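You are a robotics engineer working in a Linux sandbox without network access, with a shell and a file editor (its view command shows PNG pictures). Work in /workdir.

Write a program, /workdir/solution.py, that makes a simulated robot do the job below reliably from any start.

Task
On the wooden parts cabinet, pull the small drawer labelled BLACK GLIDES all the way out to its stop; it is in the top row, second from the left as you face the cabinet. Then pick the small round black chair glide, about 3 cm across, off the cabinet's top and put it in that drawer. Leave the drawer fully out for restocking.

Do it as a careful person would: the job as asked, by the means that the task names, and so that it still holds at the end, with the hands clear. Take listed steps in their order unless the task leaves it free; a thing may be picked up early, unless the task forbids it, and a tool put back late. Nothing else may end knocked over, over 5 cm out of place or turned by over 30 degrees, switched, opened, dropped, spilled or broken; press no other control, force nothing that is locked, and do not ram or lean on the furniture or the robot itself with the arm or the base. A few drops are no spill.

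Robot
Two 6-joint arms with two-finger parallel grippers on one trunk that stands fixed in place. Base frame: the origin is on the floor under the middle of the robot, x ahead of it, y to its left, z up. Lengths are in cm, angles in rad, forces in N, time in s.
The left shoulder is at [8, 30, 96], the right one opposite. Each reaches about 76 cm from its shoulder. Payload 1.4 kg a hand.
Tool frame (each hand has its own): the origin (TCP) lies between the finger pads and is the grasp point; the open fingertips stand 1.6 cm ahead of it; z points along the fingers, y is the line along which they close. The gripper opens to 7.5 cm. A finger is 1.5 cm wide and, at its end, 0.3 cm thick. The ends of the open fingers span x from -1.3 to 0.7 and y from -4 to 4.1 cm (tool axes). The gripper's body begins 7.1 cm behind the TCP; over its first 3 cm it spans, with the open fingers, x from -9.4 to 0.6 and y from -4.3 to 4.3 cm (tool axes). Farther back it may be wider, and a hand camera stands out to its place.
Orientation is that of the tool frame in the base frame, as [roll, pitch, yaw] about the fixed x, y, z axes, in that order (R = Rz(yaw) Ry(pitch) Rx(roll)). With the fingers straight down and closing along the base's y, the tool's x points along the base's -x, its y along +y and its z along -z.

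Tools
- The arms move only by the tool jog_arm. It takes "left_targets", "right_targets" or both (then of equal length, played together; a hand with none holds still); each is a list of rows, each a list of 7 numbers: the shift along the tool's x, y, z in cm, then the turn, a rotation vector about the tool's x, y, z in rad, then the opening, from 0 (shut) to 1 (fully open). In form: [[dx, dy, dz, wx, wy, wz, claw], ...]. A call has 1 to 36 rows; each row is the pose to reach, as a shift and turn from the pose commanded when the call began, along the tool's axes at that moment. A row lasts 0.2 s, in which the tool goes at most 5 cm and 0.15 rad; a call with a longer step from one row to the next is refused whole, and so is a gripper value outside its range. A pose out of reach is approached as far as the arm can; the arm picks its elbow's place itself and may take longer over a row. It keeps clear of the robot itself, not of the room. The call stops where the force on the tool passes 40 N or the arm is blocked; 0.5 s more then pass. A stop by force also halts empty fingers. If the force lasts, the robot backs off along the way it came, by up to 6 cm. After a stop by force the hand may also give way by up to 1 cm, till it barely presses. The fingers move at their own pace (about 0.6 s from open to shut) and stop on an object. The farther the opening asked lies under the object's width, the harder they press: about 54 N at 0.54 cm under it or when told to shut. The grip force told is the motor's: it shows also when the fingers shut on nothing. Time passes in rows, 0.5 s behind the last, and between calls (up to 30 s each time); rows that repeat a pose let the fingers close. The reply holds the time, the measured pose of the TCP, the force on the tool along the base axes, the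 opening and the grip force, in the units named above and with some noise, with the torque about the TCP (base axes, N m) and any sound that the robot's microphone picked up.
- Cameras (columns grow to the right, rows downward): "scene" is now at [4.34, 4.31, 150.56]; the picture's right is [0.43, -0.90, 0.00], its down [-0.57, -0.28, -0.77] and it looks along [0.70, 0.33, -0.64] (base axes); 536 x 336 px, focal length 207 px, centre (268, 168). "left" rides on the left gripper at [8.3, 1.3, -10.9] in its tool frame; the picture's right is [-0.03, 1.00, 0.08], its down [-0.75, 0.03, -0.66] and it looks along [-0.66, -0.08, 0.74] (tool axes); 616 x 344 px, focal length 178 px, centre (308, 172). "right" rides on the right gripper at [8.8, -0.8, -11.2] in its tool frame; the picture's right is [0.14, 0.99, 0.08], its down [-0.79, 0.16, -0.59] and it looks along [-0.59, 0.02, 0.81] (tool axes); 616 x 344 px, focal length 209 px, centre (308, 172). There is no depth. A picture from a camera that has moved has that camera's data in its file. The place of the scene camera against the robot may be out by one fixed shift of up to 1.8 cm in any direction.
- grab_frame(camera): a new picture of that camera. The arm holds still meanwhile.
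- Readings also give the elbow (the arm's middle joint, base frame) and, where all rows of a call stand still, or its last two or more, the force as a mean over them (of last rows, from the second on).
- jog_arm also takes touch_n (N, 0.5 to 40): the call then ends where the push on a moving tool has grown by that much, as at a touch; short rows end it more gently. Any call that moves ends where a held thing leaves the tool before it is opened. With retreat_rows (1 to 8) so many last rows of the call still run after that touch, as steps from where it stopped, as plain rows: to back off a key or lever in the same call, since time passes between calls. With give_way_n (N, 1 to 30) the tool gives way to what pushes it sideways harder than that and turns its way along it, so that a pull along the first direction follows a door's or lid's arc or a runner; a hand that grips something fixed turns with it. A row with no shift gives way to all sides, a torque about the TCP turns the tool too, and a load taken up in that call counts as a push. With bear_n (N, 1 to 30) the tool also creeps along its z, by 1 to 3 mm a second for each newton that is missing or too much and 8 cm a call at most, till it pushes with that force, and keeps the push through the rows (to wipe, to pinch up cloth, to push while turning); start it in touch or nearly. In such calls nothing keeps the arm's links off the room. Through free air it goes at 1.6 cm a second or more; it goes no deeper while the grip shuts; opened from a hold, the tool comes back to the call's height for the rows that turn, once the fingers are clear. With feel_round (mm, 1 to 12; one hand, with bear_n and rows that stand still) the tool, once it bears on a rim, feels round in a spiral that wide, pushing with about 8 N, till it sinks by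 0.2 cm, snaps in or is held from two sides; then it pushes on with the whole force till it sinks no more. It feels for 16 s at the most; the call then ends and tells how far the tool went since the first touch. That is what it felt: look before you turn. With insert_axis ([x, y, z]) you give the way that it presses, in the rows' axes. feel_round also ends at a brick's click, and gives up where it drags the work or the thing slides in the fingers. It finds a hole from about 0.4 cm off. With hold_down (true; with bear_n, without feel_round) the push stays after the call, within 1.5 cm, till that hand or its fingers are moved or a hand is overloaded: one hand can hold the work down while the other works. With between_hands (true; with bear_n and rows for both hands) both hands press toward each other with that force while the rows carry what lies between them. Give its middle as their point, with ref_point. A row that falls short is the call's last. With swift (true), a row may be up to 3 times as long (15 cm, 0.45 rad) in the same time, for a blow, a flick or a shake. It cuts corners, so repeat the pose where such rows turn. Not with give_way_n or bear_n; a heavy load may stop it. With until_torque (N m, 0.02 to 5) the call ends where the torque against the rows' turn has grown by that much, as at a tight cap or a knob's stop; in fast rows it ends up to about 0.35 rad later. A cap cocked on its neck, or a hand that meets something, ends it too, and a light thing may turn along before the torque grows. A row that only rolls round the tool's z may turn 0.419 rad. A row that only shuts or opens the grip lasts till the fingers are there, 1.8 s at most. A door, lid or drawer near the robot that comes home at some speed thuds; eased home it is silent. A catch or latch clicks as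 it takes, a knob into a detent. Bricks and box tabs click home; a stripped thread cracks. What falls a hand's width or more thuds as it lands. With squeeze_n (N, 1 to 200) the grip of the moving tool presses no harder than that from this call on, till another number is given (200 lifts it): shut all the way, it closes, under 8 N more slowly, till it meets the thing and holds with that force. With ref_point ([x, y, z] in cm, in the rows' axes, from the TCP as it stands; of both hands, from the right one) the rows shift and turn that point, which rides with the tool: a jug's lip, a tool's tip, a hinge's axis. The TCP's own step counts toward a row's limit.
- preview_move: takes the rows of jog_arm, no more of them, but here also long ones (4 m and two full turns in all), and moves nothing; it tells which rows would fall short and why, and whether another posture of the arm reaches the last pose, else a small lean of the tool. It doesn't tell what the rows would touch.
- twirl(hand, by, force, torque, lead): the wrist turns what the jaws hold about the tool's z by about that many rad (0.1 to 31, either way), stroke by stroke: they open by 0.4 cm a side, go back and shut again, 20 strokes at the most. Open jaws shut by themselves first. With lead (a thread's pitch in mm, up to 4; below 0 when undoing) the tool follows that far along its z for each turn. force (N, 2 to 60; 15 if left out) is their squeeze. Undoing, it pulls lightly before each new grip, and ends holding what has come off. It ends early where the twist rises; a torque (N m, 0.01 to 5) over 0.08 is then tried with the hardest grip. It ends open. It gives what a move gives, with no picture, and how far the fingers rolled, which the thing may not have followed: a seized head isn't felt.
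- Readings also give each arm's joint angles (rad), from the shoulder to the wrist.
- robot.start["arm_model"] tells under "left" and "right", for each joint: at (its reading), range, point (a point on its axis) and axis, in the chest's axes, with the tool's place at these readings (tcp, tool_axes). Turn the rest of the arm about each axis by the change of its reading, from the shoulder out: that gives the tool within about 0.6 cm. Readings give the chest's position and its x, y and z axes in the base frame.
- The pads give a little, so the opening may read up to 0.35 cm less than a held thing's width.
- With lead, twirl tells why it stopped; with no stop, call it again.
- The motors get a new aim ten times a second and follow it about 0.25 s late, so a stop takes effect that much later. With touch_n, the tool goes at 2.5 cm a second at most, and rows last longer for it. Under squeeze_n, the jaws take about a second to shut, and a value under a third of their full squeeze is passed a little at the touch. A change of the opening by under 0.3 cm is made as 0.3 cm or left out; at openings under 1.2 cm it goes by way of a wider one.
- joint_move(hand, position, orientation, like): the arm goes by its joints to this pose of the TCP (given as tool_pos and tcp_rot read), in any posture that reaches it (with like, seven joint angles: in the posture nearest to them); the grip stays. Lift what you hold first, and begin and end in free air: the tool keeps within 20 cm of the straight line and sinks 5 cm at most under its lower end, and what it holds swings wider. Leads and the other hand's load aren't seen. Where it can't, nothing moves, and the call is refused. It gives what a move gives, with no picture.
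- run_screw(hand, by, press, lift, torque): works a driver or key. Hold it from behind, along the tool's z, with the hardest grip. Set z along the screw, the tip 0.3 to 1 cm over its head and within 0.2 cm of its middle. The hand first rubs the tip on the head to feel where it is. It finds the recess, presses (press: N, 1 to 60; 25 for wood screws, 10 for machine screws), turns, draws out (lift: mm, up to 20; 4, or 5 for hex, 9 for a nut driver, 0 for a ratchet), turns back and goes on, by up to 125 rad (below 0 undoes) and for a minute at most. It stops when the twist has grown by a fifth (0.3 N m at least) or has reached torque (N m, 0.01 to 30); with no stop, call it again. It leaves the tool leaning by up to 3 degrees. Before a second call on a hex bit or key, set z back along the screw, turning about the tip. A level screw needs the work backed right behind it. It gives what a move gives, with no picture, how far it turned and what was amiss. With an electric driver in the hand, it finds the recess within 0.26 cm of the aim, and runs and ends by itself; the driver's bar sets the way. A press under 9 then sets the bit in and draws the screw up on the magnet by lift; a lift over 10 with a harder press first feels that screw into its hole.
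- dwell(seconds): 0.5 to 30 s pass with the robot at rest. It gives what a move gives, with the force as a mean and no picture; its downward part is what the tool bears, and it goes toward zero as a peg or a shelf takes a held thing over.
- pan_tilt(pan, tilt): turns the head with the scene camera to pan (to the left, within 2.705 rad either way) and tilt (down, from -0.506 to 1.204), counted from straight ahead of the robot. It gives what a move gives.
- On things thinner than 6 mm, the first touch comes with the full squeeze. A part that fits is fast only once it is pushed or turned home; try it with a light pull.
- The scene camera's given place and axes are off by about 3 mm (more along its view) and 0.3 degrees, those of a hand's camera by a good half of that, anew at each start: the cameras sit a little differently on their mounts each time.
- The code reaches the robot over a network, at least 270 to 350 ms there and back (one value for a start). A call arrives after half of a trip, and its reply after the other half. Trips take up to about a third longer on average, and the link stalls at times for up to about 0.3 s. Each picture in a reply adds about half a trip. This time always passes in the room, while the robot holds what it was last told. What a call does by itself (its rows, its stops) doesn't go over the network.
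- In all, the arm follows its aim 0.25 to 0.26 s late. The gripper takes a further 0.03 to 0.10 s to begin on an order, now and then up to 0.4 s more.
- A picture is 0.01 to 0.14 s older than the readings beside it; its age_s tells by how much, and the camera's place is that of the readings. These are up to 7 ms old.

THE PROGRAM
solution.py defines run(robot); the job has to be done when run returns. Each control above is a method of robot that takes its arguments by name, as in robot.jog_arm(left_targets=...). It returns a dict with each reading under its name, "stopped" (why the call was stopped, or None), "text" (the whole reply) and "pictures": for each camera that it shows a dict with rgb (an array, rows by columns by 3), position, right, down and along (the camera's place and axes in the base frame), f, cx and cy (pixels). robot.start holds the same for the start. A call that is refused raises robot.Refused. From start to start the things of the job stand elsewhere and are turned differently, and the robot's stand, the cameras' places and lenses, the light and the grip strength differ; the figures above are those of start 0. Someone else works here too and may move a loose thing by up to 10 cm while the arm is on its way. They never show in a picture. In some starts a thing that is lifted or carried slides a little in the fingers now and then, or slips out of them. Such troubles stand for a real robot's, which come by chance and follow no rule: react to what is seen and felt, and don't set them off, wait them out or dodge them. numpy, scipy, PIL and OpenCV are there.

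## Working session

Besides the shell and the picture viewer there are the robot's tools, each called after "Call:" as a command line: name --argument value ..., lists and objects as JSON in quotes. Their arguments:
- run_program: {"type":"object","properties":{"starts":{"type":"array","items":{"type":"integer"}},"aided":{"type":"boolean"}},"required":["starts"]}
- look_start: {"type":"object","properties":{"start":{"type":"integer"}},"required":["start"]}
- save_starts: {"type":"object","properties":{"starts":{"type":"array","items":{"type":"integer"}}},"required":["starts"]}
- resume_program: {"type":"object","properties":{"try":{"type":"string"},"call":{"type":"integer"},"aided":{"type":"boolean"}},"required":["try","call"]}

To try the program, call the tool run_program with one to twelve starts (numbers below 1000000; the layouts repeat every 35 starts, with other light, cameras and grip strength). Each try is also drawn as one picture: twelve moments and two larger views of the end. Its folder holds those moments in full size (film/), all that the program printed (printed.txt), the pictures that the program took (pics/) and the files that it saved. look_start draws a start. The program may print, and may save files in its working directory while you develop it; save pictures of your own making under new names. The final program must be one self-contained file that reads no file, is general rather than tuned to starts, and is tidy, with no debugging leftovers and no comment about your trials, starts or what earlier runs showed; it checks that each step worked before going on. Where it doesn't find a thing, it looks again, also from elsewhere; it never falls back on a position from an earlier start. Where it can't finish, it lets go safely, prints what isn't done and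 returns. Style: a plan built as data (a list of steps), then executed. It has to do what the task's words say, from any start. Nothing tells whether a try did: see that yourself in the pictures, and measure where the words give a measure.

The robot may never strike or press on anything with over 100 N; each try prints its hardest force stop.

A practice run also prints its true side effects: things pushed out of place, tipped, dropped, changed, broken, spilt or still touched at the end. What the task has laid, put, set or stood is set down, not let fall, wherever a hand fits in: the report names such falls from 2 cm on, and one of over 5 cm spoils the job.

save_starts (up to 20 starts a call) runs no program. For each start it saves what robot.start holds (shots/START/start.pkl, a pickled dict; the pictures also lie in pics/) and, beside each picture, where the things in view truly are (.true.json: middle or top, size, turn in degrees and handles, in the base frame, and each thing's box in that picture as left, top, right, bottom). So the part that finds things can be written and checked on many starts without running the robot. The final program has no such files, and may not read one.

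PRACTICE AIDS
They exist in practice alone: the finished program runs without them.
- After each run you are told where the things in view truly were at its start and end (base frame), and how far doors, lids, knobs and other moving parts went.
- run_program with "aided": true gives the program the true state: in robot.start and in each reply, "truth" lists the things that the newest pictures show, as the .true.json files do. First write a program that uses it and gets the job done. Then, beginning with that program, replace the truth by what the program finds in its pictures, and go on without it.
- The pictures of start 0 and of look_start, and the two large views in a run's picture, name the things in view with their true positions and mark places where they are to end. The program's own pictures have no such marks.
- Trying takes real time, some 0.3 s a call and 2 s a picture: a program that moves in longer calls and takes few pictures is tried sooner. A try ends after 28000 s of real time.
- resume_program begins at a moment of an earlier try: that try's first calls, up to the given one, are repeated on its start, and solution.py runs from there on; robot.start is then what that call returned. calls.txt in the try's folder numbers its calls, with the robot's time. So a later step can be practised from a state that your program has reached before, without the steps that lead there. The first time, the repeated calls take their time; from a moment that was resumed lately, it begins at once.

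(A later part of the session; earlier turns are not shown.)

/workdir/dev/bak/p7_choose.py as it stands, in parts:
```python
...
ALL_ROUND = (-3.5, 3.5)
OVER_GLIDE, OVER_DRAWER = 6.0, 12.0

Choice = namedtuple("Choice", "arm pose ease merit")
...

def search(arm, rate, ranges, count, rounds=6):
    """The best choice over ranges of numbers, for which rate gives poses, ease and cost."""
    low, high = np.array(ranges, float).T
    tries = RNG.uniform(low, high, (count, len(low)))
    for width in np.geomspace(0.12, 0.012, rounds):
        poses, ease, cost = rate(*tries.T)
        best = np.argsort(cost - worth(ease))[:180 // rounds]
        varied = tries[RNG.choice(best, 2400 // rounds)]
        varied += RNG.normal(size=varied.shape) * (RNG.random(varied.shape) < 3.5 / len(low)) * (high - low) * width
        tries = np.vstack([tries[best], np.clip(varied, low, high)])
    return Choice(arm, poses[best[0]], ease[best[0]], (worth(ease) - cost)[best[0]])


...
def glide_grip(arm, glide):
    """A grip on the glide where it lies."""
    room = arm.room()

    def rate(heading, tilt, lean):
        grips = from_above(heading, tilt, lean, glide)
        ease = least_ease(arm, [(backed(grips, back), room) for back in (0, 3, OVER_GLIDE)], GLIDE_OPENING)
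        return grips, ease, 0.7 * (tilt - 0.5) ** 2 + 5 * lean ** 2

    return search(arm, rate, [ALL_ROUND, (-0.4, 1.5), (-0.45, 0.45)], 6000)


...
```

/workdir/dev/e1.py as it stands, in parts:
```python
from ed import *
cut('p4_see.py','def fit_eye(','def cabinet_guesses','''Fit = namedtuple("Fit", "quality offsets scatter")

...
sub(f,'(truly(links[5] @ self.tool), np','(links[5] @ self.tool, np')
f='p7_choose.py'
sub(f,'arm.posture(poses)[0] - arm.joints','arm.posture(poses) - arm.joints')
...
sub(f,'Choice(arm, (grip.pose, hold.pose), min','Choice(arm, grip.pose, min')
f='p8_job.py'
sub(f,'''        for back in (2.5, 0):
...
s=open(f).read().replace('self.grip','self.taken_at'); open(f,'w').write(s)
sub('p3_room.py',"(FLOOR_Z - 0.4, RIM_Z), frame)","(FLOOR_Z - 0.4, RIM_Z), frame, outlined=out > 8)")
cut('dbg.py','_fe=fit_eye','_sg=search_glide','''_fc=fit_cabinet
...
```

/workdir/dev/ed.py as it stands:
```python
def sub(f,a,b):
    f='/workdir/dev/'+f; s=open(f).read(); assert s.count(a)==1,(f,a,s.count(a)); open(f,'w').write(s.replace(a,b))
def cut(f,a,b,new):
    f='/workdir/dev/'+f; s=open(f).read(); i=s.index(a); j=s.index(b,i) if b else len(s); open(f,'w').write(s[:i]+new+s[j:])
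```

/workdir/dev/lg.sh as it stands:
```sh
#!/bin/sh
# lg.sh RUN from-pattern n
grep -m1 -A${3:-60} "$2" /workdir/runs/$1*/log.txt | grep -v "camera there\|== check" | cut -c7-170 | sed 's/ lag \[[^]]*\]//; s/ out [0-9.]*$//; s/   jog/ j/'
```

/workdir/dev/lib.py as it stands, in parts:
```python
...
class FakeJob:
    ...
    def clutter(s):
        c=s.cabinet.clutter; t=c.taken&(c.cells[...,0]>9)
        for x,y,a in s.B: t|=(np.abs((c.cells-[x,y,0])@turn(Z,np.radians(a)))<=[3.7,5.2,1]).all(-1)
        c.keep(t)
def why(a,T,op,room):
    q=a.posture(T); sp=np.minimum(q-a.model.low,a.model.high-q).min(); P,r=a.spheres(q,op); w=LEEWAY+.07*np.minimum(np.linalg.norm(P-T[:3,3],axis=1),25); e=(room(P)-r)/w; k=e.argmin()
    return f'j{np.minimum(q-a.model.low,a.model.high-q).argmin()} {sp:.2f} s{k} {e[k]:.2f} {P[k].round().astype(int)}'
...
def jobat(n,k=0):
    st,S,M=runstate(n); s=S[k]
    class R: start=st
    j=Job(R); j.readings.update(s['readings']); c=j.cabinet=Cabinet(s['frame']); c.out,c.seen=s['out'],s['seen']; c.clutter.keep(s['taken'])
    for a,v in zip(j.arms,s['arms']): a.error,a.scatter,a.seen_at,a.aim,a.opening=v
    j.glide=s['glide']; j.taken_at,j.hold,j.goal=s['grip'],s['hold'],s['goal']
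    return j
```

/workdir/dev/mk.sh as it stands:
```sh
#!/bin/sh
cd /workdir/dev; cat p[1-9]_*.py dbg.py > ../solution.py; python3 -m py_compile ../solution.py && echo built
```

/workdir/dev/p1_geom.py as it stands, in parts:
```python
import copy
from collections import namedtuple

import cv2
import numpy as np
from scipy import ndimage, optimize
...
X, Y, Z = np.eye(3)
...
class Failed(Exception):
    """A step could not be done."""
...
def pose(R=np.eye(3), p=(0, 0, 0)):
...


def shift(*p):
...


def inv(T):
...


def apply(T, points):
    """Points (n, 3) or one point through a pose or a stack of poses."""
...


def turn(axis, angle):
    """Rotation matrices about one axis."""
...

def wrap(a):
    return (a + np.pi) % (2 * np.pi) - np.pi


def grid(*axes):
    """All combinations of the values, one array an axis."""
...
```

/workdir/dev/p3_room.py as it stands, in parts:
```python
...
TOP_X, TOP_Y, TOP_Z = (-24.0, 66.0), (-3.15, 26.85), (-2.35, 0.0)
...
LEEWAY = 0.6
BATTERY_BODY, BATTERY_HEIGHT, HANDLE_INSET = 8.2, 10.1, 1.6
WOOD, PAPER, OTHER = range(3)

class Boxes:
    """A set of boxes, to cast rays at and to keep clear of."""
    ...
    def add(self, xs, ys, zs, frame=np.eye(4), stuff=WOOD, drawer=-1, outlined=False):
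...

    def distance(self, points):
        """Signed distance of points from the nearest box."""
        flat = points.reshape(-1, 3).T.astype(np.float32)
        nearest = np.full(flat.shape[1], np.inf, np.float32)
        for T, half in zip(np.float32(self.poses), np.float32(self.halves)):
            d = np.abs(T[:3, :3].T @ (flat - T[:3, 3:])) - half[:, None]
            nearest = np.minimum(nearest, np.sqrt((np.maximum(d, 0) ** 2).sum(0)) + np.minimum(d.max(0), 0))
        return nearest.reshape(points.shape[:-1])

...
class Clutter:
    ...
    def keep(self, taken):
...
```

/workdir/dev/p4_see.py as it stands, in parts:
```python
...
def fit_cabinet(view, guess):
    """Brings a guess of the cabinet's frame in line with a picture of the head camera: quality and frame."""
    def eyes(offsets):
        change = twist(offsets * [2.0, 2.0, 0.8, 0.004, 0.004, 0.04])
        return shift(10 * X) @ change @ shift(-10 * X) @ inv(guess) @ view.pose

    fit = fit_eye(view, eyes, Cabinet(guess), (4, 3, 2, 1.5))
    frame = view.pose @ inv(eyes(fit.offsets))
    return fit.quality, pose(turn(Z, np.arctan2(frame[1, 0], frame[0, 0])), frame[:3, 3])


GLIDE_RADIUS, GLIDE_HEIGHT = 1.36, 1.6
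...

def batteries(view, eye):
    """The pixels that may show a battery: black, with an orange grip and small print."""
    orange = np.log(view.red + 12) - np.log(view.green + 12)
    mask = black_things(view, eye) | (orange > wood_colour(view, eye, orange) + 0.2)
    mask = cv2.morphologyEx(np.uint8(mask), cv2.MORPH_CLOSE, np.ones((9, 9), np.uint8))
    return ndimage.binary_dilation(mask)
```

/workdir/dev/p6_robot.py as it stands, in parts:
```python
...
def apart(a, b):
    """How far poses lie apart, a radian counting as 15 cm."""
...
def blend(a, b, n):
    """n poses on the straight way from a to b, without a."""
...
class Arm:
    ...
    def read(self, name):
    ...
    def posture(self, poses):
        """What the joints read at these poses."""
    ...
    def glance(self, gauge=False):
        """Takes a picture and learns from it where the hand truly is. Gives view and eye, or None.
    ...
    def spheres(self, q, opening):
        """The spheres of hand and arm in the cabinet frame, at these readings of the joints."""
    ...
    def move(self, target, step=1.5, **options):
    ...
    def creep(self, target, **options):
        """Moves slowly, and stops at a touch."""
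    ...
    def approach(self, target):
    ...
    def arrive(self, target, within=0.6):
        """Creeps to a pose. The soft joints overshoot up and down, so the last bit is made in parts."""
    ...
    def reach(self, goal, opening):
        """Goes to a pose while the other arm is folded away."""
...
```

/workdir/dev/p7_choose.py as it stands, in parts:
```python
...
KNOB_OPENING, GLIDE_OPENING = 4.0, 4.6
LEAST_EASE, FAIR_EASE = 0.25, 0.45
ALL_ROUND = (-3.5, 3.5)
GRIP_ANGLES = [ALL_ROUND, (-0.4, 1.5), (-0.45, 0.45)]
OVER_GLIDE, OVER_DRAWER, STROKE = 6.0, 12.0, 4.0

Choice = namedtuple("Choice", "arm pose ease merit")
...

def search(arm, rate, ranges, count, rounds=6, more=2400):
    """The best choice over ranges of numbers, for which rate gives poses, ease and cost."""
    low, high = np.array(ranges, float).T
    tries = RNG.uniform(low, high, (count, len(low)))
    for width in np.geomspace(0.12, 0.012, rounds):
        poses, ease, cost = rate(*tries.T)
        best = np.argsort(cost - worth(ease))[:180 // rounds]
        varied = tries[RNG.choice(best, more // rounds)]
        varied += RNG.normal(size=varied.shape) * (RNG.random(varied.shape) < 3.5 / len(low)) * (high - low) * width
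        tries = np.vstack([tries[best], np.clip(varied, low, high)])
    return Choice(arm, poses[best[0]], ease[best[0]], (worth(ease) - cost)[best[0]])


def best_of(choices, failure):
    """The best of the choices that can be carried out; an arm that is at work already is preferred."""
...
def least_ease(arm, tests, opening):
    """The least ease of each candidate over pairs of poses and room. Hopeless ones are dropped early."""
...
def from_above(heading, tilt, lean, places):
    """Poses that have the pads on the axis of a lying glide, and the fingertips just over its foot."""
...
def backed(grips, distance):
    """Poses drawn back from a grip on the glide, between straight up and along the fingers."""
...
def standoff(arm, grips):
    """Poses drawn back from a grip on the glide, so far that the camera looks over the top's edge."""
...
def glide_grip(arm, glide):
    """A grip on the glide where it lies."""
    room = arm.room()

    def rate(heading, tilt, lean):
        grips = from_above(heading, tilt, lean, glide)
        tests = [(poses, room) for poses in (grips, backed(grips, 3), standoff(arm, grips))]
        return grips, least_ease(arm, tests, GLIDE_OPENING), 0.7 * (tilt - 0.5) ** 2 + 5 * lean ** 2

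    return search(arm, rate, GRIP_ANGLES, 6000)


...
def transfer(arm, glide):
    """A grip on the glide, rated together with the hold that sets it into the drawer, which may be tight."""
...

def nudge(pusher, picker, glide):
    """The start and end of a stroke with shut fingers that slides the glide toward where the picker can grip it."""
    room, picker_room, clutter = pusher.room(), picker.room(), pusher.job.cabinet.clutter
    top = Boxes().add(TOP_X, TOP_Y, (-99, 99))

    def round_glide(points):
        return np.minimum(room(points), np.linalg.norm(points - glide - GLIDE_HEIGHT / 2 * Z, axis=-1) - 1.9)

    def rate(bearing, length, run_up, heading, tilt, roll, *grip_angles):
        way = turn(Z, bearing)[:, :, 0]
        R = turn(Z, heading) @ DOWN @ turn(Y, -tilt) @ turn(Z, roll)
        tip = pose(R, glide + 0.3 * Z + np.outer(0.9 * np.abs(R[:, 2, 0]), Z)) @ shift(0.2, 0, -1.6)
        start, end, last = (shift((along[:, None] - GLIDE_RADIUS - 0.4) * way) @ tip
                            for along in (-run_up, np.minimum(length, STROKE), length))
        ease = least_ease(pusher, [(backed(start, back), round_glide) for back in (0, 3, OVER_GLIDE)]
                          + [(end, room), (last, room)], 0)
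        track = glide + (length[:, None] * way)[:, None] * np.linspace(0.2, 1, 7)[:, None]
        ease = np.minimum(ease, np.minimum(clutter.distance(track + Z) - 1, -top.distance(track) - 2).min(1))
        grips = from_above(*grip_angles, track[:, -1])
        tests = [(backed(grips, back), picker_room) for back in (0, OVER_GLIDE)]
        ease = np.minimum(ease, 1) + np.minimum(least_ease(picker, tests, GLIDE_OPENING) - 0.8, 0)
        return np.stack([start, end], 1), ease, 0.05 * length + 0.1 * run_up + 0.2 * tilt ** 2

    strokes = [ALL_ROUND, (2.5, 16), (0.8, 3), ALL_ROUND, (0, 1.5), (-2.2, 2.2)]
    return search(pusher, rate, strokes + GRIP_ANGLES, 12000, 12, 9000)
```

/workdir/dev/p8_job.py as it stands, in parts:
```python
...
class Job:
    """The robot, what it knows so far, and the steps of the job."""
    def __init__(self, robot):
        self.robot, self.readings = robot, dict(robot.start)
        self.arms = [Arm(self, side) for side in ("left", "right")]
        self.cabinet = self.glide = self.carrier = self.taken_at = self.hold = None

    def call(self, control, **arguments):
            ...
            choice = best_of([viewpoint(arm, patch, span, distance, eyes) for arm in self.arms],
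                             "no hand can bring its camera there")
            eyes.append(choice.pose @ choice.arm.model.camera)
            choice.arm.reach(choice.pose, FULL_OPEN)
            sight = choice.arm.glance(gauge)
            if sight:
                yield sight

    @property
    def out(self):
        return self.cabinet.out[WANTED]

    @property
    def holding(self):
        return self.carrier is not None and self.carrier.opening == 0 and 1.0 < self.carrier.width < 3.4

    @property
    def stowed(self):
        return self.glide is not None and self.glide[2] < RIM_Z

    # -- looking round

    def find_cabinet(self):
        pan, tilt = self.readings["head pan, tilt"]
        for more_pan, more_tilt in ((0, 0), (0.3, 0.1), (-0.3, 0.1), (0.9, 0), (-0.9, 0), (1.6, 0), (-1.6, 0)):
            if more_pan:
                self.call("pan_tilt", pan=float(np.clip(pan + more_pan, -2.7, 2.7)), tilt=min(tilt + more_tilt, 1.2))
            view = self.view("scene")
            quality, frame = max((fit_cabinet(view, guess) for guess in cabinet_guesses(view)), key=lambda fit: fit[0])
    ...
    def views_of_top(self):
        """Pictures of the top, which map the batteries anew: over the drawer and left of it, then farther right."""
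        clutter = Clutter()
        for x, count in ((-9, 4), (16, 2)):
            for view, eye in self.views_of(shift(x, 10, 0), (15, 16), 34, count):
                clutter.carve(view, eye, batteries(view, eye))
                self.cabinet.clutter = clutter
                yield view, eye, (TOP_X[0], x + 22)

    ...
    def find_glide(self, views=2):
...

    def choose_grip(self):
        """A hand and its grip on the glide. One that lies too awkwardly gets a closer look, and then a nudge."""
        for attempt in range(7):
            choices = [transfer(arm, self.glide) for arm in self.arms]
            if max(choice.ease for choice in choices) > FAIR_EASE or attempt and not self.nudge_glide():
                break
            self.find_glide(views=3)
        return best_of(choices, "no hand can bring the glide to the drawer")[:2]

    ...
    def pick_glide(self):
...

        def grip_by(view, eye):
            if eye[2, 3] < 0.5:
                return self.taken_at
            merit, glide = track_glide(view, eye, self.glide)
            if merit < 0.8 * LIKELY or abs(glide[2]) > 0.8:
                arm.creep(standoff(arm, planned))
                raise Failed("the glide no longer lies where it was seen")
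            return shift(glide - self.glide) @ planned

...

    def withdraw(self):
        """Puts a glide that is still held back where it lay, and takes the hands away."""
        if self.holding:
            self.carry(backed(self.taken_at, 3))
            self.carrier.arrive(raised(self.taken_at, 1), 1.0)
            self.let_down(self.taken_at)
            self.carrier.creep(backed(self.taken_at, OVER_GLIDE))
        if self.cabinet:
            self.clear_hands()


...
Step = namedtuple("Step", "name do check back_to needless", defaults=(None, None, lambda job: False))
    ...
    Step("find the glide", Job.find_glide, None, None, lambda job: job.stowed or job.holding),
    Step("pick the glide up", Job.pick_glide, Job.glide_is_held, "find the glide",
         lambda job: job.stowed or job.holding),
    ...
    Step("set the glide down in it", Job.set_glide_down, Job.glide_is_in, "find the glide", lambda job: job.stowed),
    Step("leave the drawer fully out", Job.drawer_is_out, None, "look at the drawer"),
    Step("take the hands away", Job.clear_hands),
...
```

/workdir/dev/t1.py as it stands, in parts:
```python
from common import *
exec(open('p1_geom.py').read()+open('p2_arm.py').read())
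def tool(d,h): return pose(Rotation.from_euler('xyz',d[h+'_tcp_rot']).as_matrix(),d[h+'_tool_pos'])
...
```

View /workdir/runs/019_start15/film.png

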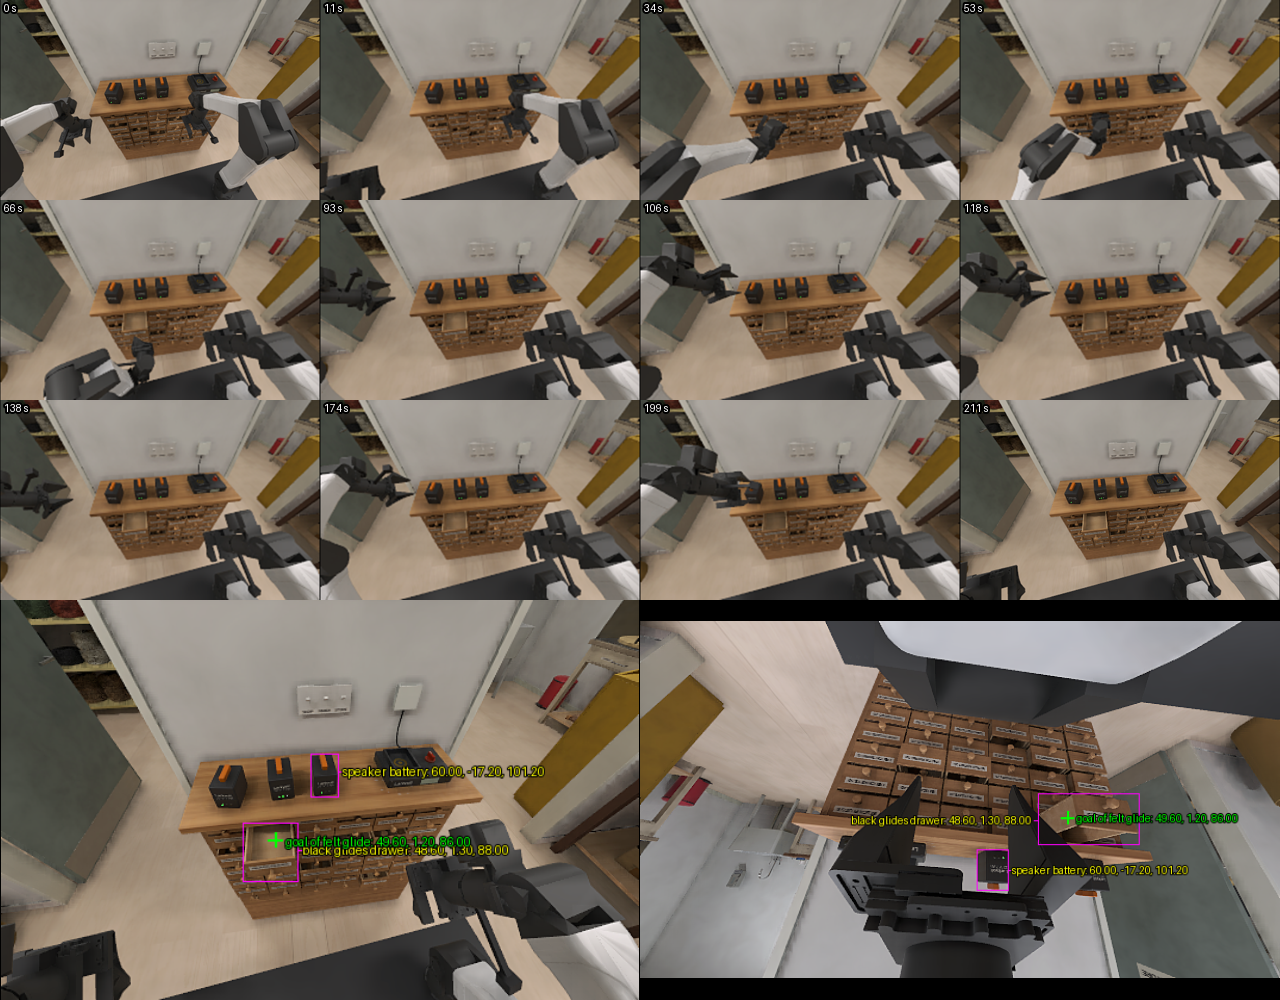

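```bash
cd /workdir/dev && python3 - <<'EOF'
from ed import *
f='p3_room.py'
sub(f,'BATTERY_BODY, BATTERY_HEIGHT, HANDLE_INSET = 8.2, 10.1, 1.6','BATTERY_FOOT, BATTERY_BODY, BATTERY_HEIGHT, HANDLE_INSET = np.array([9.8, 6.4]), 8.2, 10.1, 1.6')
sub(f,'''    def distance(self, points):
        on_map''','''    def batteries(self, near):
        """The frames of the batteries that stand out singly, x along their length, the nearest first."""
        frames = []
        for outline in cv2.findContours(np.uint8(self.taken), cv2.RETR_EXTERNAL, cv2.CHAIN_APPROX_SIMPLE)[0]:
            middle, sides, angle = cv2.minAreaRect(np.float32(self.CORNER + self.CELL * outline))
            if np.abs(sorted(sides, reverse=True) - BATTERY_FOOT).max() < 2:
                frames.append(pose(turn(Z, np.radians(angle + 90 * (sides[1] > sides[0]))), (*middle, 0)))
        return sorted(frames, key=lambda frame: np.linalg.norm(frame[:3, 3] - near))

    def marked(self, battery, taken):
        """A copy of the map with a battery put on it or taken off."""
        under = (np.abs(apply(inv(battery), self.cells))[..., :2] < BATTERY_FOOT / 2 + 1.3).all(-1)
        other = copy.copy(self)
        other.keep(np.where(under, taken, self.taken))
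        return other

    def distance(self, points):
        on_map''')
sub('p4_see.py','def batteries(view, eye):','def battery_pixels(view, eye):')
sub('p4_see.py','np.arctan2(frame[1, 0], frame[0, 0])','yaw_of(frame)')
sub('p1_geom.py','def wrap(a):','''def yaw_of(T):
    return np.arctan2(T[..., 1, 0], T[..., 0, 0])


def wrap(a):''')
f='p7_choose.py'
cut(f,'def nudge(','','''def places_aside(battery, grip, glide):
    """Frames on the top that a battery can be moved to in a straight line, to leave room for a grip on the glide."""
    arm, top = grip.arm, Boxes().add(TOP_X, TOP_Y, (-99, 99))
    body = Boxes().add(*np.outer(BATTERY_FOOT / 2, [-1, 1]), (0, BATTERY_HEIGHT))
    x, y = grid(np.arange(-16, 17), np.arange(-16, 17))
    ways = np.c_[x, y, 0 * x][np.argsort(np.hypot(x, y))]
    goals = shift(ways) @ battery
    places, radii = arm.spheres(arm.posture(blend(standoff(arm, grip.pose), grip.pose, 3)), GLIDE_OPENING)
    fit = (body.distance(apply(inv(goals)[:, None], places)) - radii).min((1, 2)) > 0
    rim = np.c_[np.array(grid(*np.outer(BATTERY_FOOT / 2, np.linspace(-1, 1, 5)))).T, np.ones(25)]
    fit &= top.distance(apply(goals, rim)).max(1) <= max(top.distance(apply(battery, rim)).max(), -0.5)
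    for share in np.linspace(0.125, 1, 8):
        passing = shift(share * ways) @ battery
        fit &= arm.job.cabinet.clutter.distance(apply(passing, rim)).min(1) > 1.5 * share
        fit &= body.distance(apply(inv(passing), glide)) > GLIDE_RADIUS + 1.5 * share
    return goals[fit & (np.linalg.norm(ways, axis=1) > 3)]


def battery_move(arm, battery, goals):
    """A grip on a battery's handle, and the pose that sets it down at one of the goals, the nearer the better."""
    room = arm.room()

    def rate(flip, tilt, lean, k):
        heading = yaw_of(battery) + np.pi * (flip > 0)
        start = from_above(heading, tilt, lean, apply(battery, (BATTERY_BODY + 0.1) * Z))
        end = goals[np.int32(k)] @ inv(battery) @ start
        tests = [(backed(poses, back), room) for back in (0, OVER_GLIDE) for poses in (start, end)]
        cost = 0.15 * apart(start, end) + tilt ** 2 + 20 * lean ** 2
        return np.stack([start, end], 1), least_ease(arm, tests, GLIDE_OPENING), cost

    return search(arm, rate, [(-1, 1), (-0.3, 1.2), (-0.1, 0.1), (0, len(goals) - 0.01)], 6000)


''')
sub(f,', rounds=6, more=2400):',', rounds=6):'); sub(f,'more // rounds','2400 // rounds')
sub(f,'GRIP_ANGLES, 6000','[ALL_ROUND, (-0.4, 1.5), (-0.45, 0.45)], 6000')
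sub(f,'GRIP_ANGLES = [ALL_ROUND, (-0.4, 1.5), (-0.45, 0.45)]\nOVER_GLIDE, OVER_DRAWER, STROKE = 6.0, 12.0, 4.0\n','OVER_GLIDE, OVER_DRAWER = 6.0, 12.0\n')
f='p8_job.py'
sub(f,'batteries(view, eye)','battery_pixels(view, eye)')
sub(f,'self.taken_at = self.hold = None','self.taken_at = self.hold = self.battery_home = None')
cut(f,'    def choose_grip(','        def grip_by(','''    def transfers(self):
        return [transfer(arm, self.glide) for arm in self.arms]

    def glide_is_free(self):
        return max(choice.ease for choice in self.transfers()) > FAIR_EASE

    def pick_glide(self):
        arm, planned = best_of(self.transfers(), "no hand can bring the glide to the drawer")[:2]

''')
sub(f,'''    def withdraw(self):
        """Puts a glide that is still held back where it lay, and takes the hands away."""''','''    # -- a battery that is in the way

    def make_room(self):
        """Where a closer look still finds no good grip on the glide, moves the battery that hinders it."""
        self.find_glide(views=4)
        if self.glide_is_free():
            return
        for battery in self.cabinet.clutter.batteries(self.glide)[:2]:
            with self.without(battery):
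                grip = max(self.transfers(), key=lambda choice: choice.ease)
                goals = places_aside(battery, grip, self.glide) if grip.ease > FAIR_EASE else []
                moves = [battery_move(arm, battery, goals) for arm in self.arms if len(goals)]
            if any(move.ease > LEAST_EASE for move in moves):
                self.battery_home, self.others = battery, self.cabinet.clutter.marked(battery, False)
                self.move_battery(battery, moves)
                return self.find_glide(views=3)

    @contextmanager
    def without(self, battery):
        clutter, self.cabinet.clutter = self.cabinet.clutter, self.cabinet.clutter.marked(battery, False)
        yield
        self.cabinet.clutter = clutter

    def move_battery(self, battery, moves):
        """Takes it by its handle, and lifts it no more than to take its weight."""
        arm, (start, end) = best_of(moves, "no hand can move the battery")[:2]
        arm.reach(backed(start, OVER_GLIDE), GLIDE_OPENING)
        arm.glance()
        arm.approach(backed(start, 3.5))
        arm.arrive(start, 0.8)
        arm.grip(0)
        self.cabinet.clutter = self.cabinet.clutter.marked(end @ inv(start) @ battery, True)
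        try:
            for target in (shift(1.5 * Z) @ start, shift(1.5 * Z) @ end, shift(-0.4 * Z) @ end):
                if not 0.6 < arm.width < 3:
                    raise Failed("the battery's handle is not in the fingers")
                arm.move(target, 0.4)
        finally:
            arm.grip(GLIDE_OPENING)
            arm.creep(backed(arm.pose, OVER_GLIDE))

    def put_battery_back(self):
        home = self.battery_home
        for _ in range(3):
            list(islice(self.views_of_top(), 4))
            battery = next((frame for frame in self.cabinet.clutter.batteries(home[:3, 3])
                            if self.others.distance(apply(frame, Z[None])) > 0), None)
            if battery is None:
                raise Failed("the battery that was moved is not to be seen")
            battery = min((battery, battery @ pose(turn(Z, np.pi))), key=lambda frame: apart(frame, home))
            if apart(battery, home) < 3:
                self.battery_home = None
                return
            with self.without(battery):
                moves = [battery_move(arm, battery, home[None]) for arm in self.arms]
            self.move_battery(battery, moves)
        raise Failed("the battery doesn't stand where it stood")

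    # -- giving up

    def withdraw(self):
        """Puts a glide that is still held back where it lay, and takes the hands away."""''')
sub(f,'self.cabinet = self.glide = self.carrier = self.taken_at = self.hold = self.battery_home = None','self.cabinet = self.glide = self.carrier = self.taken_at = self.hold = None\n        self.battery_home = self.others = None')
sub(f,'''        if self.cabinet:
            self.clear''','''        if self.battery_home is not None:
            self.put_battery_back()
        if self.cabinet:
            self.clear''')
sub(f,'''    Step("pick the glide up"''','''    Step("make room for the hand", Job.make_room, None, None,
         lambda job: job.stowed or job.holding or job.battery_home is not None or job.glide_is_free()),
    Step("pick the glide up"''')
sub(f,'''    Step("leave the drawer fully''','''    Step("put back what was moved", Job.put_battery_back, None, None, lambda job: job.battery_home is None),
    Step("leave the drawer fully''')
sub(f,'Job.make_room, None, None,','Job.make_room, None, "find the glide",')
sub('p1_geom.py','from collections import namedtuple\n','from collections import namedtuple\nfrom contextlib import contextmanager\nfrom itertools import islice\n')
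EOF
./mk.sh; python3 - <<'EOF'
import sys; sys.path.insert(0,'/workdir/dev')
from lib import *
for k in range(3):
    j=jobat('019_start15',k); bs=j.cabinet.clutter.batteries(j.glide); b=bs[0]; print([(x[:2,3].round(1).tolist(),round(np.degrees(yaw_of(x)))) for x in bs]); t=time.time()
    with j.without(b):
        g=max(j.transfers(),key=lambda c:c.ease); G=places_aside(b,g,j.glide); print(round(g.ease,2),len(G),(G[:4]-b)[:,:2,3].round().tolist())
        if len(G):
            for a in j.arms: c=battery_move(a,b,G); print(a.side,round(c.ease,2),c.pose[:,:3,3].round(1).tolist(),c.pose[0,:3,2].round(2),round(time.time()-t,1))
EOF
```

```text
built
[([-10.1, 7.6], 77), ([4.7, 9.3], 93)]
0.48 13 [[5.0, 1.0], [6.0, 3.0], [6.0, 4.0], [6.0, 5.0]]
left 1.5 [[-10.3, 6.9, 10.0], [-5.3, 7.9, 10.0]] [ 0.19  0.83 -0.53] 3.3
right -2.15 [[-10.2, 7.1, 10.3], [-5.2, 8.1, 10.3]] [ 0.03  0.2  -0.98] 3.3
[([-10.1, 7.5], 78)]
0.48 7 [[5.0, -2.0], [5.0, -3.0], [5.0, -4.0], [7.0, 11.0]]
left 1.5 [[-10.3, 6.8, 10.1], [-5.3, 4.8, 10.1]] [ 0.17  0.79 -0.58] 2.9
right -2.15 [[-10.2, 7.0, 10.3], [-5.2, 5.0, 10.3]] [ 0.03  0.19 -0.98] 2.9
[([-10.3, 7.6], 81), ([4.6, 9.1], 94)]
0.45 7 [[6.0, 1.0], [6.0, 2.0], [6.0, 3.0], [6.0, 4.0]]
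left 1.5 [[-10.5, 6.9, 10.0], [-4.5, 7.9, 10.0]] [ 0.14  0.85 -0.51] 2.9
right -2.15 [[-10.4, 7.1, 10.3], [-4.4, 8.1, 10.3]] [ 0.02  0.18 -0.98] 2.9
```

```bash
cd /workdir/dev && python3 - <<'EOF'
from ed import *
f='p7_choose.py'
sub(f,'[-1, 1]), (0, BATTERY_HEIGHT))','[-1, 1]), (0, BATTERY_HEIGHT - 1))')
sub(f,'- radii).min((1, 2)) > 0','- radii).min((1, 2)) > 1.2')
sub(f,'.min(1) > 1.5 * share','.min(1) > 1.2 * share')
f='p8_job.py'
sub(f,'''    def glide_is_free(self):
        return max(choice.ease for choice in self.transfers()) > FAIR_EASE
''','''    def easiest_grip(self):
        return max(self.transfers(), key=lambda choice: choice.ease)
''')
sub(f,'''        if self.glide_is_free():
            return
''','''        ease = self.easiest_grip().ease
        if ease > FAIR_EASE:
            return
''')
sub(f,'''                grip = max(self.transfers(), key=lambda choice: choice.ease)
''','''                grip = self.easiest_grip()
''')
sub(f,'if grip.ease > FAIR_EASE else []','if grip.ease > max(ease + 0.2, LEAST_EASE) else []')
sub(f,'''         lambda job: job.stowed or job.holding or job.battery_home is not None or job.glide_is_free()),''','''         lambda job: job.taken or job.battery_home is not None or job.easiest_grip().ease > FAIR_EASE),''')
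s=open(f).read().replace('"find the glide",\n         lambda job: job.stowed or job.holding)','"find the glide", lambda job: job.taken)').replace('job.stowed or job.holding','job.taken'); open(f,'w').write(s)
sub(f,'''    # -- looking round''','''    @property
    def taken(self):
        return self.holding or self.stowed

    # -- looking round''')
EOF
./mk.sh; python3 - <<'EOF'
import sys; sys.path.insert(0,'/workdir/dev')
from lib import *
for k in range(6):
    j=jobat('019_start15',k); bs=j.cabinet.clutter.batteries(j.glide); b=bs[0]
    with j.without(b):
        g=max(j.transfers(),key=lambda c:c.ease); G=places_aside(b,g,j.glide); print(round(g.ease,2),len(G),(G[:4]-b)[:,:2,3].round().tolist(),why(g.arm,g.pose,4.6,g.arm.room()),g.pose[:3,2].round(2))
EOF
```

```text
built
0.48 6 [[7.0, 5.0], [8.0, 10.0], [8.0, 11.0], [8.0, 12.0]] j2 0.12 s111 0.50 [-8  2  2] [ 0.07  0.84 -0.54]
0.49 5 [[8.0, 10.0], [8.0, 11.0], [8.0, 12.0], [8.0, 13.0]] j2 0.12 s111 0.49 [-8  2  2] [ 0.06  0.84 -0.54]
0.44 0 [] j2 0.13 s111 0.44 [-21   4   2] [ 0.23  0.81 -0.53]
0.46 0 [] j2 0.14 s111 0.46 [-21   5   2] [ 0.27  0.8  -0.54]
0.47 4 [[5.0, -5.0], [6.0, -5.0], [7.0, -4.0], [7.0, -5.0]] j2 0.12 s111 0.47 [-21   4   2] [ 0.25  0.8  -0.54]
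0.47 1 [[6.0, -5.0]] j2 0.13 s111 0.47 [-22   5   2] [ 0.31  0.79 -0.54]
```

```bash
cd /workdir/dev && python3 - <<'EOF'
from ed import *
cut('p3_room.py','    def marked(','    def distance(self, points):\n        on_map','''    def marked(self, battery, margin):
        """A copy of the map with a battery drawn anew, grown by a margin or shrunk by one below 0."""
        outside = (np.abs(apply(inv(battery), self.cells))[..., :2] - BATTERY_FOOT / 2).max(-1)
        other = copy.copy(self)
        other.keep(self.taken & (outside > 1.3) | (outside < margin))
        return other

''')
f='p8_job.py'
cut(f,'        for battery in self.cabinet.clutter.batteries(self.glide)[:2]:','    def move_battery(','''        for battery, margin in product(self.cabinet.clutter.batteries(self.glide)[:2], (-2, -2.9, GONE)):
            with self.supposing(battery, margin):
                grip = self.easiest_grip()
            if grip.ease < max(ease + 0.2, LEAST_EASE + 0.15):
                continue
            with self.supposing(battery, GONE):
                goals, self.others = places_aside(battery, grip, self.glide), self.cabinet.clutter
                moves = [battery_move(arm, battery, goals) for arm in self.arms if len(goals)]
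            if any(move.ease > LEAST_EASE for move in moves):
                self.battery_home = battery
                self.move_battery(battery, moves)
                self.find_glide(views=3)
                return

    @contextmanager
    def supposing(self, battery, margin):
        clutter, self.cabinet.clutter = self.cabinet.clutter, self.cabinet.clutter.marked(battery, margin)
        yield
        self.cabinet.clutter = clutter

''')
sub(f,'with self.without(battery):','with self.supposing(battery, GONE):')
sub(f,'@ battery, True)','@ battery, 1.3)')
sub('p3_room.py','WOOD, PAPER','GONE = -99\nWOOD, PAPER')
sub('p1_geom.py','import islice','import islice, product')
EOF
./mk.sh; python3 - <<'EOF'
import sys; sys.path.insert(0,'/workdir/dev')
from lib import *
for k in range(6):
  j=jobat('019_start15',k); bs=j.cabinet.clutter.batteries(j.glide); b=bs[0]
  for m in (-2,-2.9):
    with j.supposing(b,m): g=j.easiest_grip()
    with j.supposing(b,GONE): G=places_aside(b,g,j.glide); print(m,round(g.ease,2),len(G),(G[:3]-b)[:,:2,3].round().tolist(),end=' | ')
  print()
EOF
```

```text
built
-2 0.07 45 [[4.0, 0.0], [4.0, 1.0], [4.0, -1.0]] | -2.9 0.2 23 [[5.0, 0.0], [5.0, 1.0], [6.0, 0.0]] | 
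-2 0.03 9 [[4.0, -4.0], [5.0, -4.0], [6.0, -4.0]] | -2.9 0.24 8 [[5.0, -3.0], [5.0, -4.0], [6.0, -3.0]] | 
-2 0.02 37 [[4.0, 0.0], [4.0, 1.0], [4.0, -1.0]] | -2.9 0.19 28 [[4.0, -3.0], [5.0, 0.0], [5.0, 1.0]] | 
-2 -0.02 4 [[5.0, -4.0], [6.0, -4.0], [8.0, 10.0]] | -2.9 0.1 6 [[5.0, -3.0], [5.0, -4.0], [6.0, -3.0]] | 
-2 0.02 6 [[4.0, -5.0], [5.0, -5.0], [7.0, -3.0]] | -2.9 0.2 35 [[4.0, -2.0], [4.0, -3.0], [5.0, 0.0]] | 
-2 0.0 3 [[4.0, -5.0], [5.0, -5.0], [6.0, -5.0]] | -2.9 0.14 21 [[5.0, -1.0], [5.0, -2.0], [5.0, -3.0]] | 
```

```bash
cd /workdir/dev && python3 - <<'EOF'
from ed import *
cut('p3_room.py','    def marked(','    def distance(self, points):\n        on_map','''    def marked(self, battery, taken):
        """A copy of the map with a battery put on it or taken off."""
        under = (np.abs(apply(inv(battery), self.cells))[..., :2] < BATTERY_FOOT / 2 + 1.3).all(-1)
        other = copy.copy(self)
        other.keep(np.where(under, taken, self.taken))
        return other

''')
sub('p3_room.py','GONE = -99\n','')
sub('p1_geom.py','import islice, product','import islice')
f='p8_job.py'
cut(f,'        for battery, margin in product','    def move_battery(','''        for battery in self.cabinet.clutter.batteries(self.glide)[:2]:
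            with self.without(battery) as self.others:
                grip = self.easiest_grip()
                goals = places_aside(battery, grip, self.glide) if grip.ease > max(ease + 0.2, LEAST_EASE) else []
                moves = [battery_move(arm, battery, goals) for arm in self.arms if len(goals)]
            if any(move.ease > LEAST_EASE for move in moves):
                self.battery_home = battery
                self.move_battery(battery, moves)
                self.find_glide(views=3)
                return

    @contextmanager
    def without(self, battery):
        clutter, self.cabinet.clutter = self.cabinet.clutter, self.cabinet.clutter.marked(battery, False)
        yield self.cabinet.clutter
        self.cabinet.clutter = clutter

''')
sub(f,'with self.supposing(battery, GONE):','with self.without(battery):')
sub(f,'@ battery, 1.3)','@ battery, True)')
f='p7_choose.py'
cut(f,'def places_aside(','def battery_move','''def places_aside(battery, grip, glide):
    """Frames that a battery can be moved to in a straight line; first those that leave most room for the grip."""
    arm, top = grip.arm, Boxes().add(TOP_X, TOP_Y, (-99, 99))
    body = Boxes().add(*np.outer(BATTERY_FOOT / 2, [-1, 1]), (0, BATTERY_HEIGHT))
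    foot = np.array(grid(*np.outer(BATTERY_FOOT / 2, np.linspace(-1, 1, 5)), [1])).T
    ways = np.array(grid(np.arange(-16, 17), np.arange(-16, 17), [0])).T
    goals = shift(ways) @ battery
    free = top.distance(apply(goals, foot)).max(1) <= max(top.distance(apply(battery, foot)).max(), -1.5)
    for share in np.linspace(0.125, 1, 8):
        passing = shift(share * ways) @ battery
        free &= arm.job.cabinet.clutter.distance(apply(passing, foot)).min(1) > 1.2 * share
        free &= body.distance(apply(inv(passing), glide)) > (GLIDE_RADIUS + 1.5) * np.sqrt(share)
    goals, lengths = goals[free], np.linalg.norm(ways[free], axis=1)
    places, radii = arm.spheres(arm.posture(blend(standoff(arm, grip.pose), grip.pose, 3)), GLIDE_OPENING)
    gaps = (body.distance(apply(inv(goals)[:, None], places)) - radii).min((1, 2))
    return goals[np.argsort(0.15 * lengths - np.minimum(gaps, 2.5))[:20]]


''')
sub(f,'one of the goals, the nearer the better.','one of the goals, an early one if it can.')
sub(f,'cost = 0.15 * apart(start, end) + tilt','cost = 0.05 * k + tilt')
EOF
./mk.sh; python3 - <<'EOF'
import sys; sys.path.insert(0,'/workdir/dev')
from lib import *
for k in range(7):
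    j=jobat('019_start15',k); bs=j.cabinet.clutter.batteries(j.glide); b=bs[0]
    with j.without(b) as c:
        g=j.easiest_grip(); G=places_aside(b,g,j.glide)
        c.keep(c.taken|(np.abs(apply(inv(G[0]),c.cells))[...,:2]<BATTERY_FOOT/2+.1).all(-1))
        print(round(g.ease,2),(G[:3]-b)[:,:2,3].round().tolist(),round(j.easiest_grip().ease,2))
EOF
```

```text
built
0.48 [[6.0, 2.0], [8.0, 12.0], [7.0, 5.0]] 0.49
0.48 [[6.0, -3.0], [6.0, -2.0], [5.0, -3.0]] 0.49
0.46 [[6.0, -3.0], [6.0, -1.0], [6.0, -2.0]] 0.43
0.48 [[6.0, -3.0], [6.0, -2.0], [6.0, -1.0]] 0.47
0.47 [[7.0, -4.0], [6.0, -4.0], [7.0, -3.0]] 0.49
0.48 [[6.0, -4.0], [6.0, -3.0], [5.0, -4.0]] 0.48
0.47 [[8.0, 12.0], [7.0, 5.0], [8.0, 10.0]] 0.47
```

Call:
run_program --starts '[12,15]'

```text
start 12: the program ran to its end; ended at 186 s after 72 calls; force stops 0; side effects: none; picture: runs/020_start12/film.png
truly, at the start (base frame, cm): black glides drawer middle [69.5, -15.6, 87.3], slid to 0.0 (shut 0.0, open 16.4); felt glide middle [74.9, 0.5, 96.2], turned -11.0 degrees; battery charger middle [37.8, -51.9, 98.3], turned -131.0 degrees; beige glides drawer middle [42.0, -47.3, 87.3], slid to 0.0 (shut 0.0, open 16.4); battery charger lead middle [46.8, -62.0, 100.5]; beech keys forty drawer middle [42.0, -47.3, 78.8], slid to 0.0 (shut 0.0, open 16.4); grey glides drawer middle [48.9, -34.7, 87.3], slid to 3.04 (shut 0.0, open 16.4); speaker battery middle [52.5, -29.9, 100.4], turned -131.0 degrees; beech shims three drawer middle [30.8, -56.1, 70.3], slid to 2.75 (shut 0.0, open 16.4); beech knobs thirty drawer middle [42.0, -47.3, 70.3], slid to 0.0 (shut 0.0, open 16.4); beech plugs sixteen drawer middle [51.2, -36.7, 78.8], slid to 0.0 (shut 0.0, open 16.4); beech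 knobs twenty-five drawer middle [51.2, -36.7, 70.3], slid to 0.0 (shut 0.0, open 16.4); brown glides drawer middle [60.4, -26.2, 87.3], slid to 0.0 (shut 0.0, open 16.4)
truly, at the end (base frame, cm): black glides drawer middle [57.1, -4.8, 87.3], slid to 16.4 (shut 0.0, open 16.4); felt glide middle [56.6, -3.5, 86.1], turned -34.0 degrees; cab a top [57.9, -5.5, 85.3], turned -131.0 degrees; battery charger middle [37.8, -51.9, 98.3], turned -131.0 degrees; battery charger power switch middle [34.0, -56.3, 100.2], turned to 0.0 degrees (shut 0.0, open 90.0); beige glides drawer middle [42.0, -47.3, 87.3], slid to 0.0 (shut 0.0, open 16.4); beech plugs eight drawer middle [32.9, -57.9, 87.3], slid to 0.0 (shut 0.0, open 16.4); grey glides drawer middle [48.9, -34.7, 87.3], slid to 3.04 (shut 0.0, open 16.4); speaker battery middle [52.5, -29.9, 100.4], turned -131.0 degrees; beech keys forty drawer middle [42.0, -47.3, 78.8], slid to 0.0 (shut 0.0, open 16.4); beech keys fifty drawer middle [32.9, -57.9, 78.8], slid to 0.0 (shut 0.0, open 16.4); three millimetre beech shim middle [27.1, -52.9, 68.4], turned -134.0 degrees; beech plugs sixteen drawer middle [51.2, -36.7, 78.8], slid to 0.0 (shut 0.0, open 16.4); beech shims three drawer middle [30.8, -56.1, 70.3], slid to 2.75 (shut 0.0, open 16.4); beech knobs thirty drawer middle [42.0, -47.3, 70.3], slid to 0.0 (shut 0.0, open 16.4); three millimetre beech shim middle [31.5, -56.6, 68.4], turned -134.0 degrees
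truly, parts that move: black glides drawer slides from 0 (shut) to 164 (open) mm: 0 at the start, 0 to 164 on the way, 164 at the end; beige glides drawer slides from 0 (shut) to 164 (open) mm: 0 at the start, 0 to 0 on the way, 0 at the end; beech keys forty drawer slides from 0 (shut) to 164 (open) mm: 0 at the start, 0 to 0 on the way, 0 at the end; grey glides drawer slides from 0 (shut) to 164 (open) mm: 30.4 at the start, 30.4 to 30.4 on the way, 30.4 at the end; beech shims three drawer slides from 0 (shut) to 164 (open) mm: 27.5 at the start, 27.5 to 27.5 on the way, 27.5 at the end; beech knobs thirty drawer slides from 0 (shut) to 164 (open) mm: 0 at the start, 0 to 0 on the way, 0 at the end; beech plugs sixteen drawer slides from 0 (shut) to 164 (open) mm: 0 at the start, 0 to 0 on the way, 0 at the end; beech knobs twenty-five drawer slides from 0 (shut) to 164 (open) mm: 0 at the start, 0 to 0 on the way, 0 at the end
Done: the glide lies in the drawer, and the drawer is fully out.

start 15: the program ran to its end; ended at 471 s after 164 calls; force stops 0; side effects: none; picture: runs/020_start15/film.png
truly, at the start (base frame, cm): black glides drawer middle [64.9, -0.1, 88.0], slid to 0.0 (shut 0.0, open 16.4); speaker battery middle [60.9, 10.7, 101.2], turned -104.0 degrees; white glides drawer middle [66.1, 13.9, 88.0], slid to 0.0 (shut 0.0, open 16.4); grey glides drawer middle [62.5, -28.0, 88.0], slid to 0.0 (shut 0.0, open 16.4); beech plugs ten drawer middle [66.1, 13.9, 79.5], slid to 0.0 (shut 0.0, open 16.4); beige glides drawer middle [61.4, -41.9, 88.0], slid to 0.0 (shut 0.0, open 16.4); beech plugs sixteen drawer middle [62.5, -28.0, 79.5], slid to 0.0 (shut 0.0, open 16.4); beech knobs twenty-five drawer middle [59.6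, -27.7, 71.0], slid to 3.0 (shut 0.0, open 16.4); beech keys sixty drawer middle [63.5, 14.1, 71.0], slid to 2.56 (shut 0.0, open 16.4); beech keys forty drawer middle [61.4, -41.9, 79.5], slid to 0.0 (shut 0.0, open 16.4); speaker battery middle [60.0, -17.2, 101.2], turned -95.0 degrees; brown glides drawer middle [61.1, -13.8, 88.0], slid to 2.65 (shut 0.0, open 16.4); beech knobs thirty drawer middle [58.6, -41.7, 71.0], slid to 2.78 (shut 0.0, open 16.4); twenty-five millimetre beech knob middle [60.5, -27.8, 70.4], turned -100.0 degrees; battery charger middle [60.6, -48.0, 99.0], turned -95.0 degrees; six millimetre beech shim middle [58.2, 14.6, 60.8], turned -97.0 degrees
truly, at the end (base frame, cm): black glides drawer middle [48.6, 1.3, 88.0], slid to 16.4 (shut 0.0, open 16.4); felt glide middle [45.9, 0.0, 86.8], turned 170.0 degrees; cab a top [49.6, 1.2, 86.0], turned -95.0 degrees; speaker battery middle [60.0, -17.2, 101.2], turned -95.0 degrees
truly, parts that move: black glides drawer slides from 0 (shut) to 164 (open) mm: 0 at the start, 0 to 164 on the way, 164 at the end; white glides drawer slides from 0 (shut) to 164 (open) mm: 0 at the start, 0 to 0 on the way, 0 at the end; grey glides drawer slides from 0 (shut) to 164 (open) mm: 0 at the start, 0 to 0 on the way, 0 at the end; beech plugs ten drawer slides from 0 (shut) to 164 (open) mm: 0 at the start, 0 to 0 on the way, 0 at the end; beige glides drawer slides from 0 (shut) to 164 (open) mm: 0 at the start, 0 to 0 on the way, 0 at the end; beech plugs sixteen drawer slides from 0 (shut) to 164 (open) mm: 0 at the start, 0 to 0 on the way, 0 at the end; beech knobs twenty-five drawer slides from 0 (shut) to 164 (open) mm: 30 at the start, 30 to 30 on the way, 30 at the end; beech keys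 sixty drawer slides from 0 (shut) to 164 (open) mm: 25.6 at the start, 25.6 to 25.6 on the way, 25.6 at the end
pick the glide up: the glide is not in the fingers
Done: the glide lies in the drawer, and the drawer is fully out.
```

```bash
cd /workdir/dev && ./lg.sh 020_start15 "move the battery" 175 | grep -v "w 7.[45]\|^ LOOK" | sed 's/ F \[[^]]*\]//' | awk '/carry the glide/{s=1} /put back/{s=0} !s' | cut -c1-110 | paste -sd'|' | sed 's/|  */|/g; s/|==/\n==/g'
```

```text
 CHOOSE d can move the battery [('l',1.5,-0.5),('r',-2.15,-11.04)] -> l [[-10,7,10],[-5,4,10]]|j l 3  [-25.95,-38.12,3.61] w 4.59 |j l 29  [-11.35,3.94,15.41] w 4.59 |j l 6 T [-10.92,5.3,13.8] w 4.59 |j l 6 T [-10.48,6.45,11.57] w 4.59 |j l 3  [-10.31,6.98,10.51] w 4.59 |j l 1  [-10.02,7.05,10.47] w 4.59 |j l 1  [-10.01,7.09,10.05] w 4.59 |j l 3  [-10.24,7.3,10.06] w 1.57 |j l 5  [-10.36,7.3,10.25] w 1.57 |j l 15  [-5.82,4.71,10.27] w 1.57 |j l 5  [-5.26,3.91,10.13] w 1.57 |j l 3  [-4.76,3.61,10.1] w 4.59 |j l 14 T [-5.17,0.4,15.58] w 4.59 |j l 27  [-4,-4.46,17.26] w 4.59 |GLIDE 12 [-12.02,17.05,0] 0.85|GLIDE 13 [-12,17.07,0] 0.87|GLIDE 14 [11.59,26.09,0] 0.51
== pick the glide up pick_glide|CHOOSE he glide to the drawer [('l',0.48,-1.8),('r',-2.15,-10.75)] -> l [-12.4,16.5,2.5] z[0.3,0.79,-0.54] y[|j l 3  [0.15,-17.06,14.46] w 4.59 |j l 36  [-13.43,13.5,7.96] w 4.59 |GLIDE 15 [-11.68,16.84,0.02] 0.84|j l 5 T [-12.9,14.72,5.79] w 4.59 |GLIDE 16 [-11.48,16.71,0.12] 0.84|j l 5 T [-12.5,15.83,3.79] w 4.59 |j l 3  [-11.78,16.28,3.3] w 4.59 |j l 2  [-11.81,16.52,2.88] w 4.59 |j l 2  [-11.9,16.3,2.66] w 4.56 |GLIDE 17 [-11.86,17,0.23] 0.86|j l 2  [-12.09,16.36,2.64] w 4.56 |GLIDE 18 [-12.01,17.12,0.22] 0.88|j l 2  [-12.42,16.05,2.68] w 4.59 |j l 2  [-12.51,16.42,2.9] w 4.59 |j l 3  [-12.42,16.7,3.16] w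 0.0 |j l 7  [-12.8,15.04,4.5] w 0.0 |FAILED 0 the glide is not in the fingers
== find the glide find_glide|j l 29  [-9.75,-3.9,19.75] w 0.0 |GLIDE 19 [-14.12,18.38,0] 0.86|GLIDE 20 [-14.93,19.37,0] 0.59
== pick the glide up pick_glide|CHOOSE he glide to the drawer [('l',0.72,-1.38),('r',-2.15,-10.76)] -> l [-14.7,18,2.1] z[0.7,0.64,-0.31] y[-|j l 3  [2.8,-12.48,10.93] w 4.54 |j l 36  [-12.33,11.7,17.27] w 4.54 |j l 9  [-17.59,15.23,7.81] w 4.54 |GLIDE 21 [-13.89,18.04,0.12] 0.88|j l 6 T [-16.34,16.29,5.67] w 4.54 |GLIDE 22 [-13.85,17.93,0.13] 0.91|j l 6 T [-15.21,17.02,3.04] w 4.54 |j l 3  [-14.43,17.76,2.74] w 4.54 |j l 1  [-14.44,17.85,2.35] w 4.54 |j l 1  [-14.44,17.82,2.23] w 4.54 |j l 1  [-14.44,17.57,2.13] w 4.54 |j l 3  [-14.47,17.38,1.84] w 2.8 |j l 7  [-16.12,16.22,3.38] w 2.8 
== put back what was moved put_battery_back|CHOOSE d can move the battery [('l',1.5,-0.51),('r',-2.15,-11.08)] -> l [[-5,3,10],[-10,7,10]]|j l 3  [-25.89,-38.17,3.84] w 4.59 |j l 28  [-6.43,0.26,15.54] w 4.59 |j l 6 T [-5.86,1.63,14.03] w 4.59 |j l 6 T [-5.47,2.86,11.84] w 4.59 |j l 3  [-5.33,3.31,10.89] w 4.59 |j l 2  [-5.37,3.45,10.4] w 4.59 |j l 1  [-5.38,3.57,10.11] w 4.59 |j l 3  [-5.53,3.63,10.15] w 1.6 |j l 6  [-5.41,3.5,10.39] w 1.6 |j l 16  [-9.4,6.21,10.48] w 1.57 |j l 6  [-10.07,7.31,10.19] w 1.57 |j l 3  [-9.91,7.23,10.2] w 4.59 |j l 13 T [-11.3,5.4,15.62] w 4.59 |j l 22  [-10.38,-3.55,19.79] w 4.59 
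== leave the drawer fully out drawer_is_out
== take the hands away clear_hands
```

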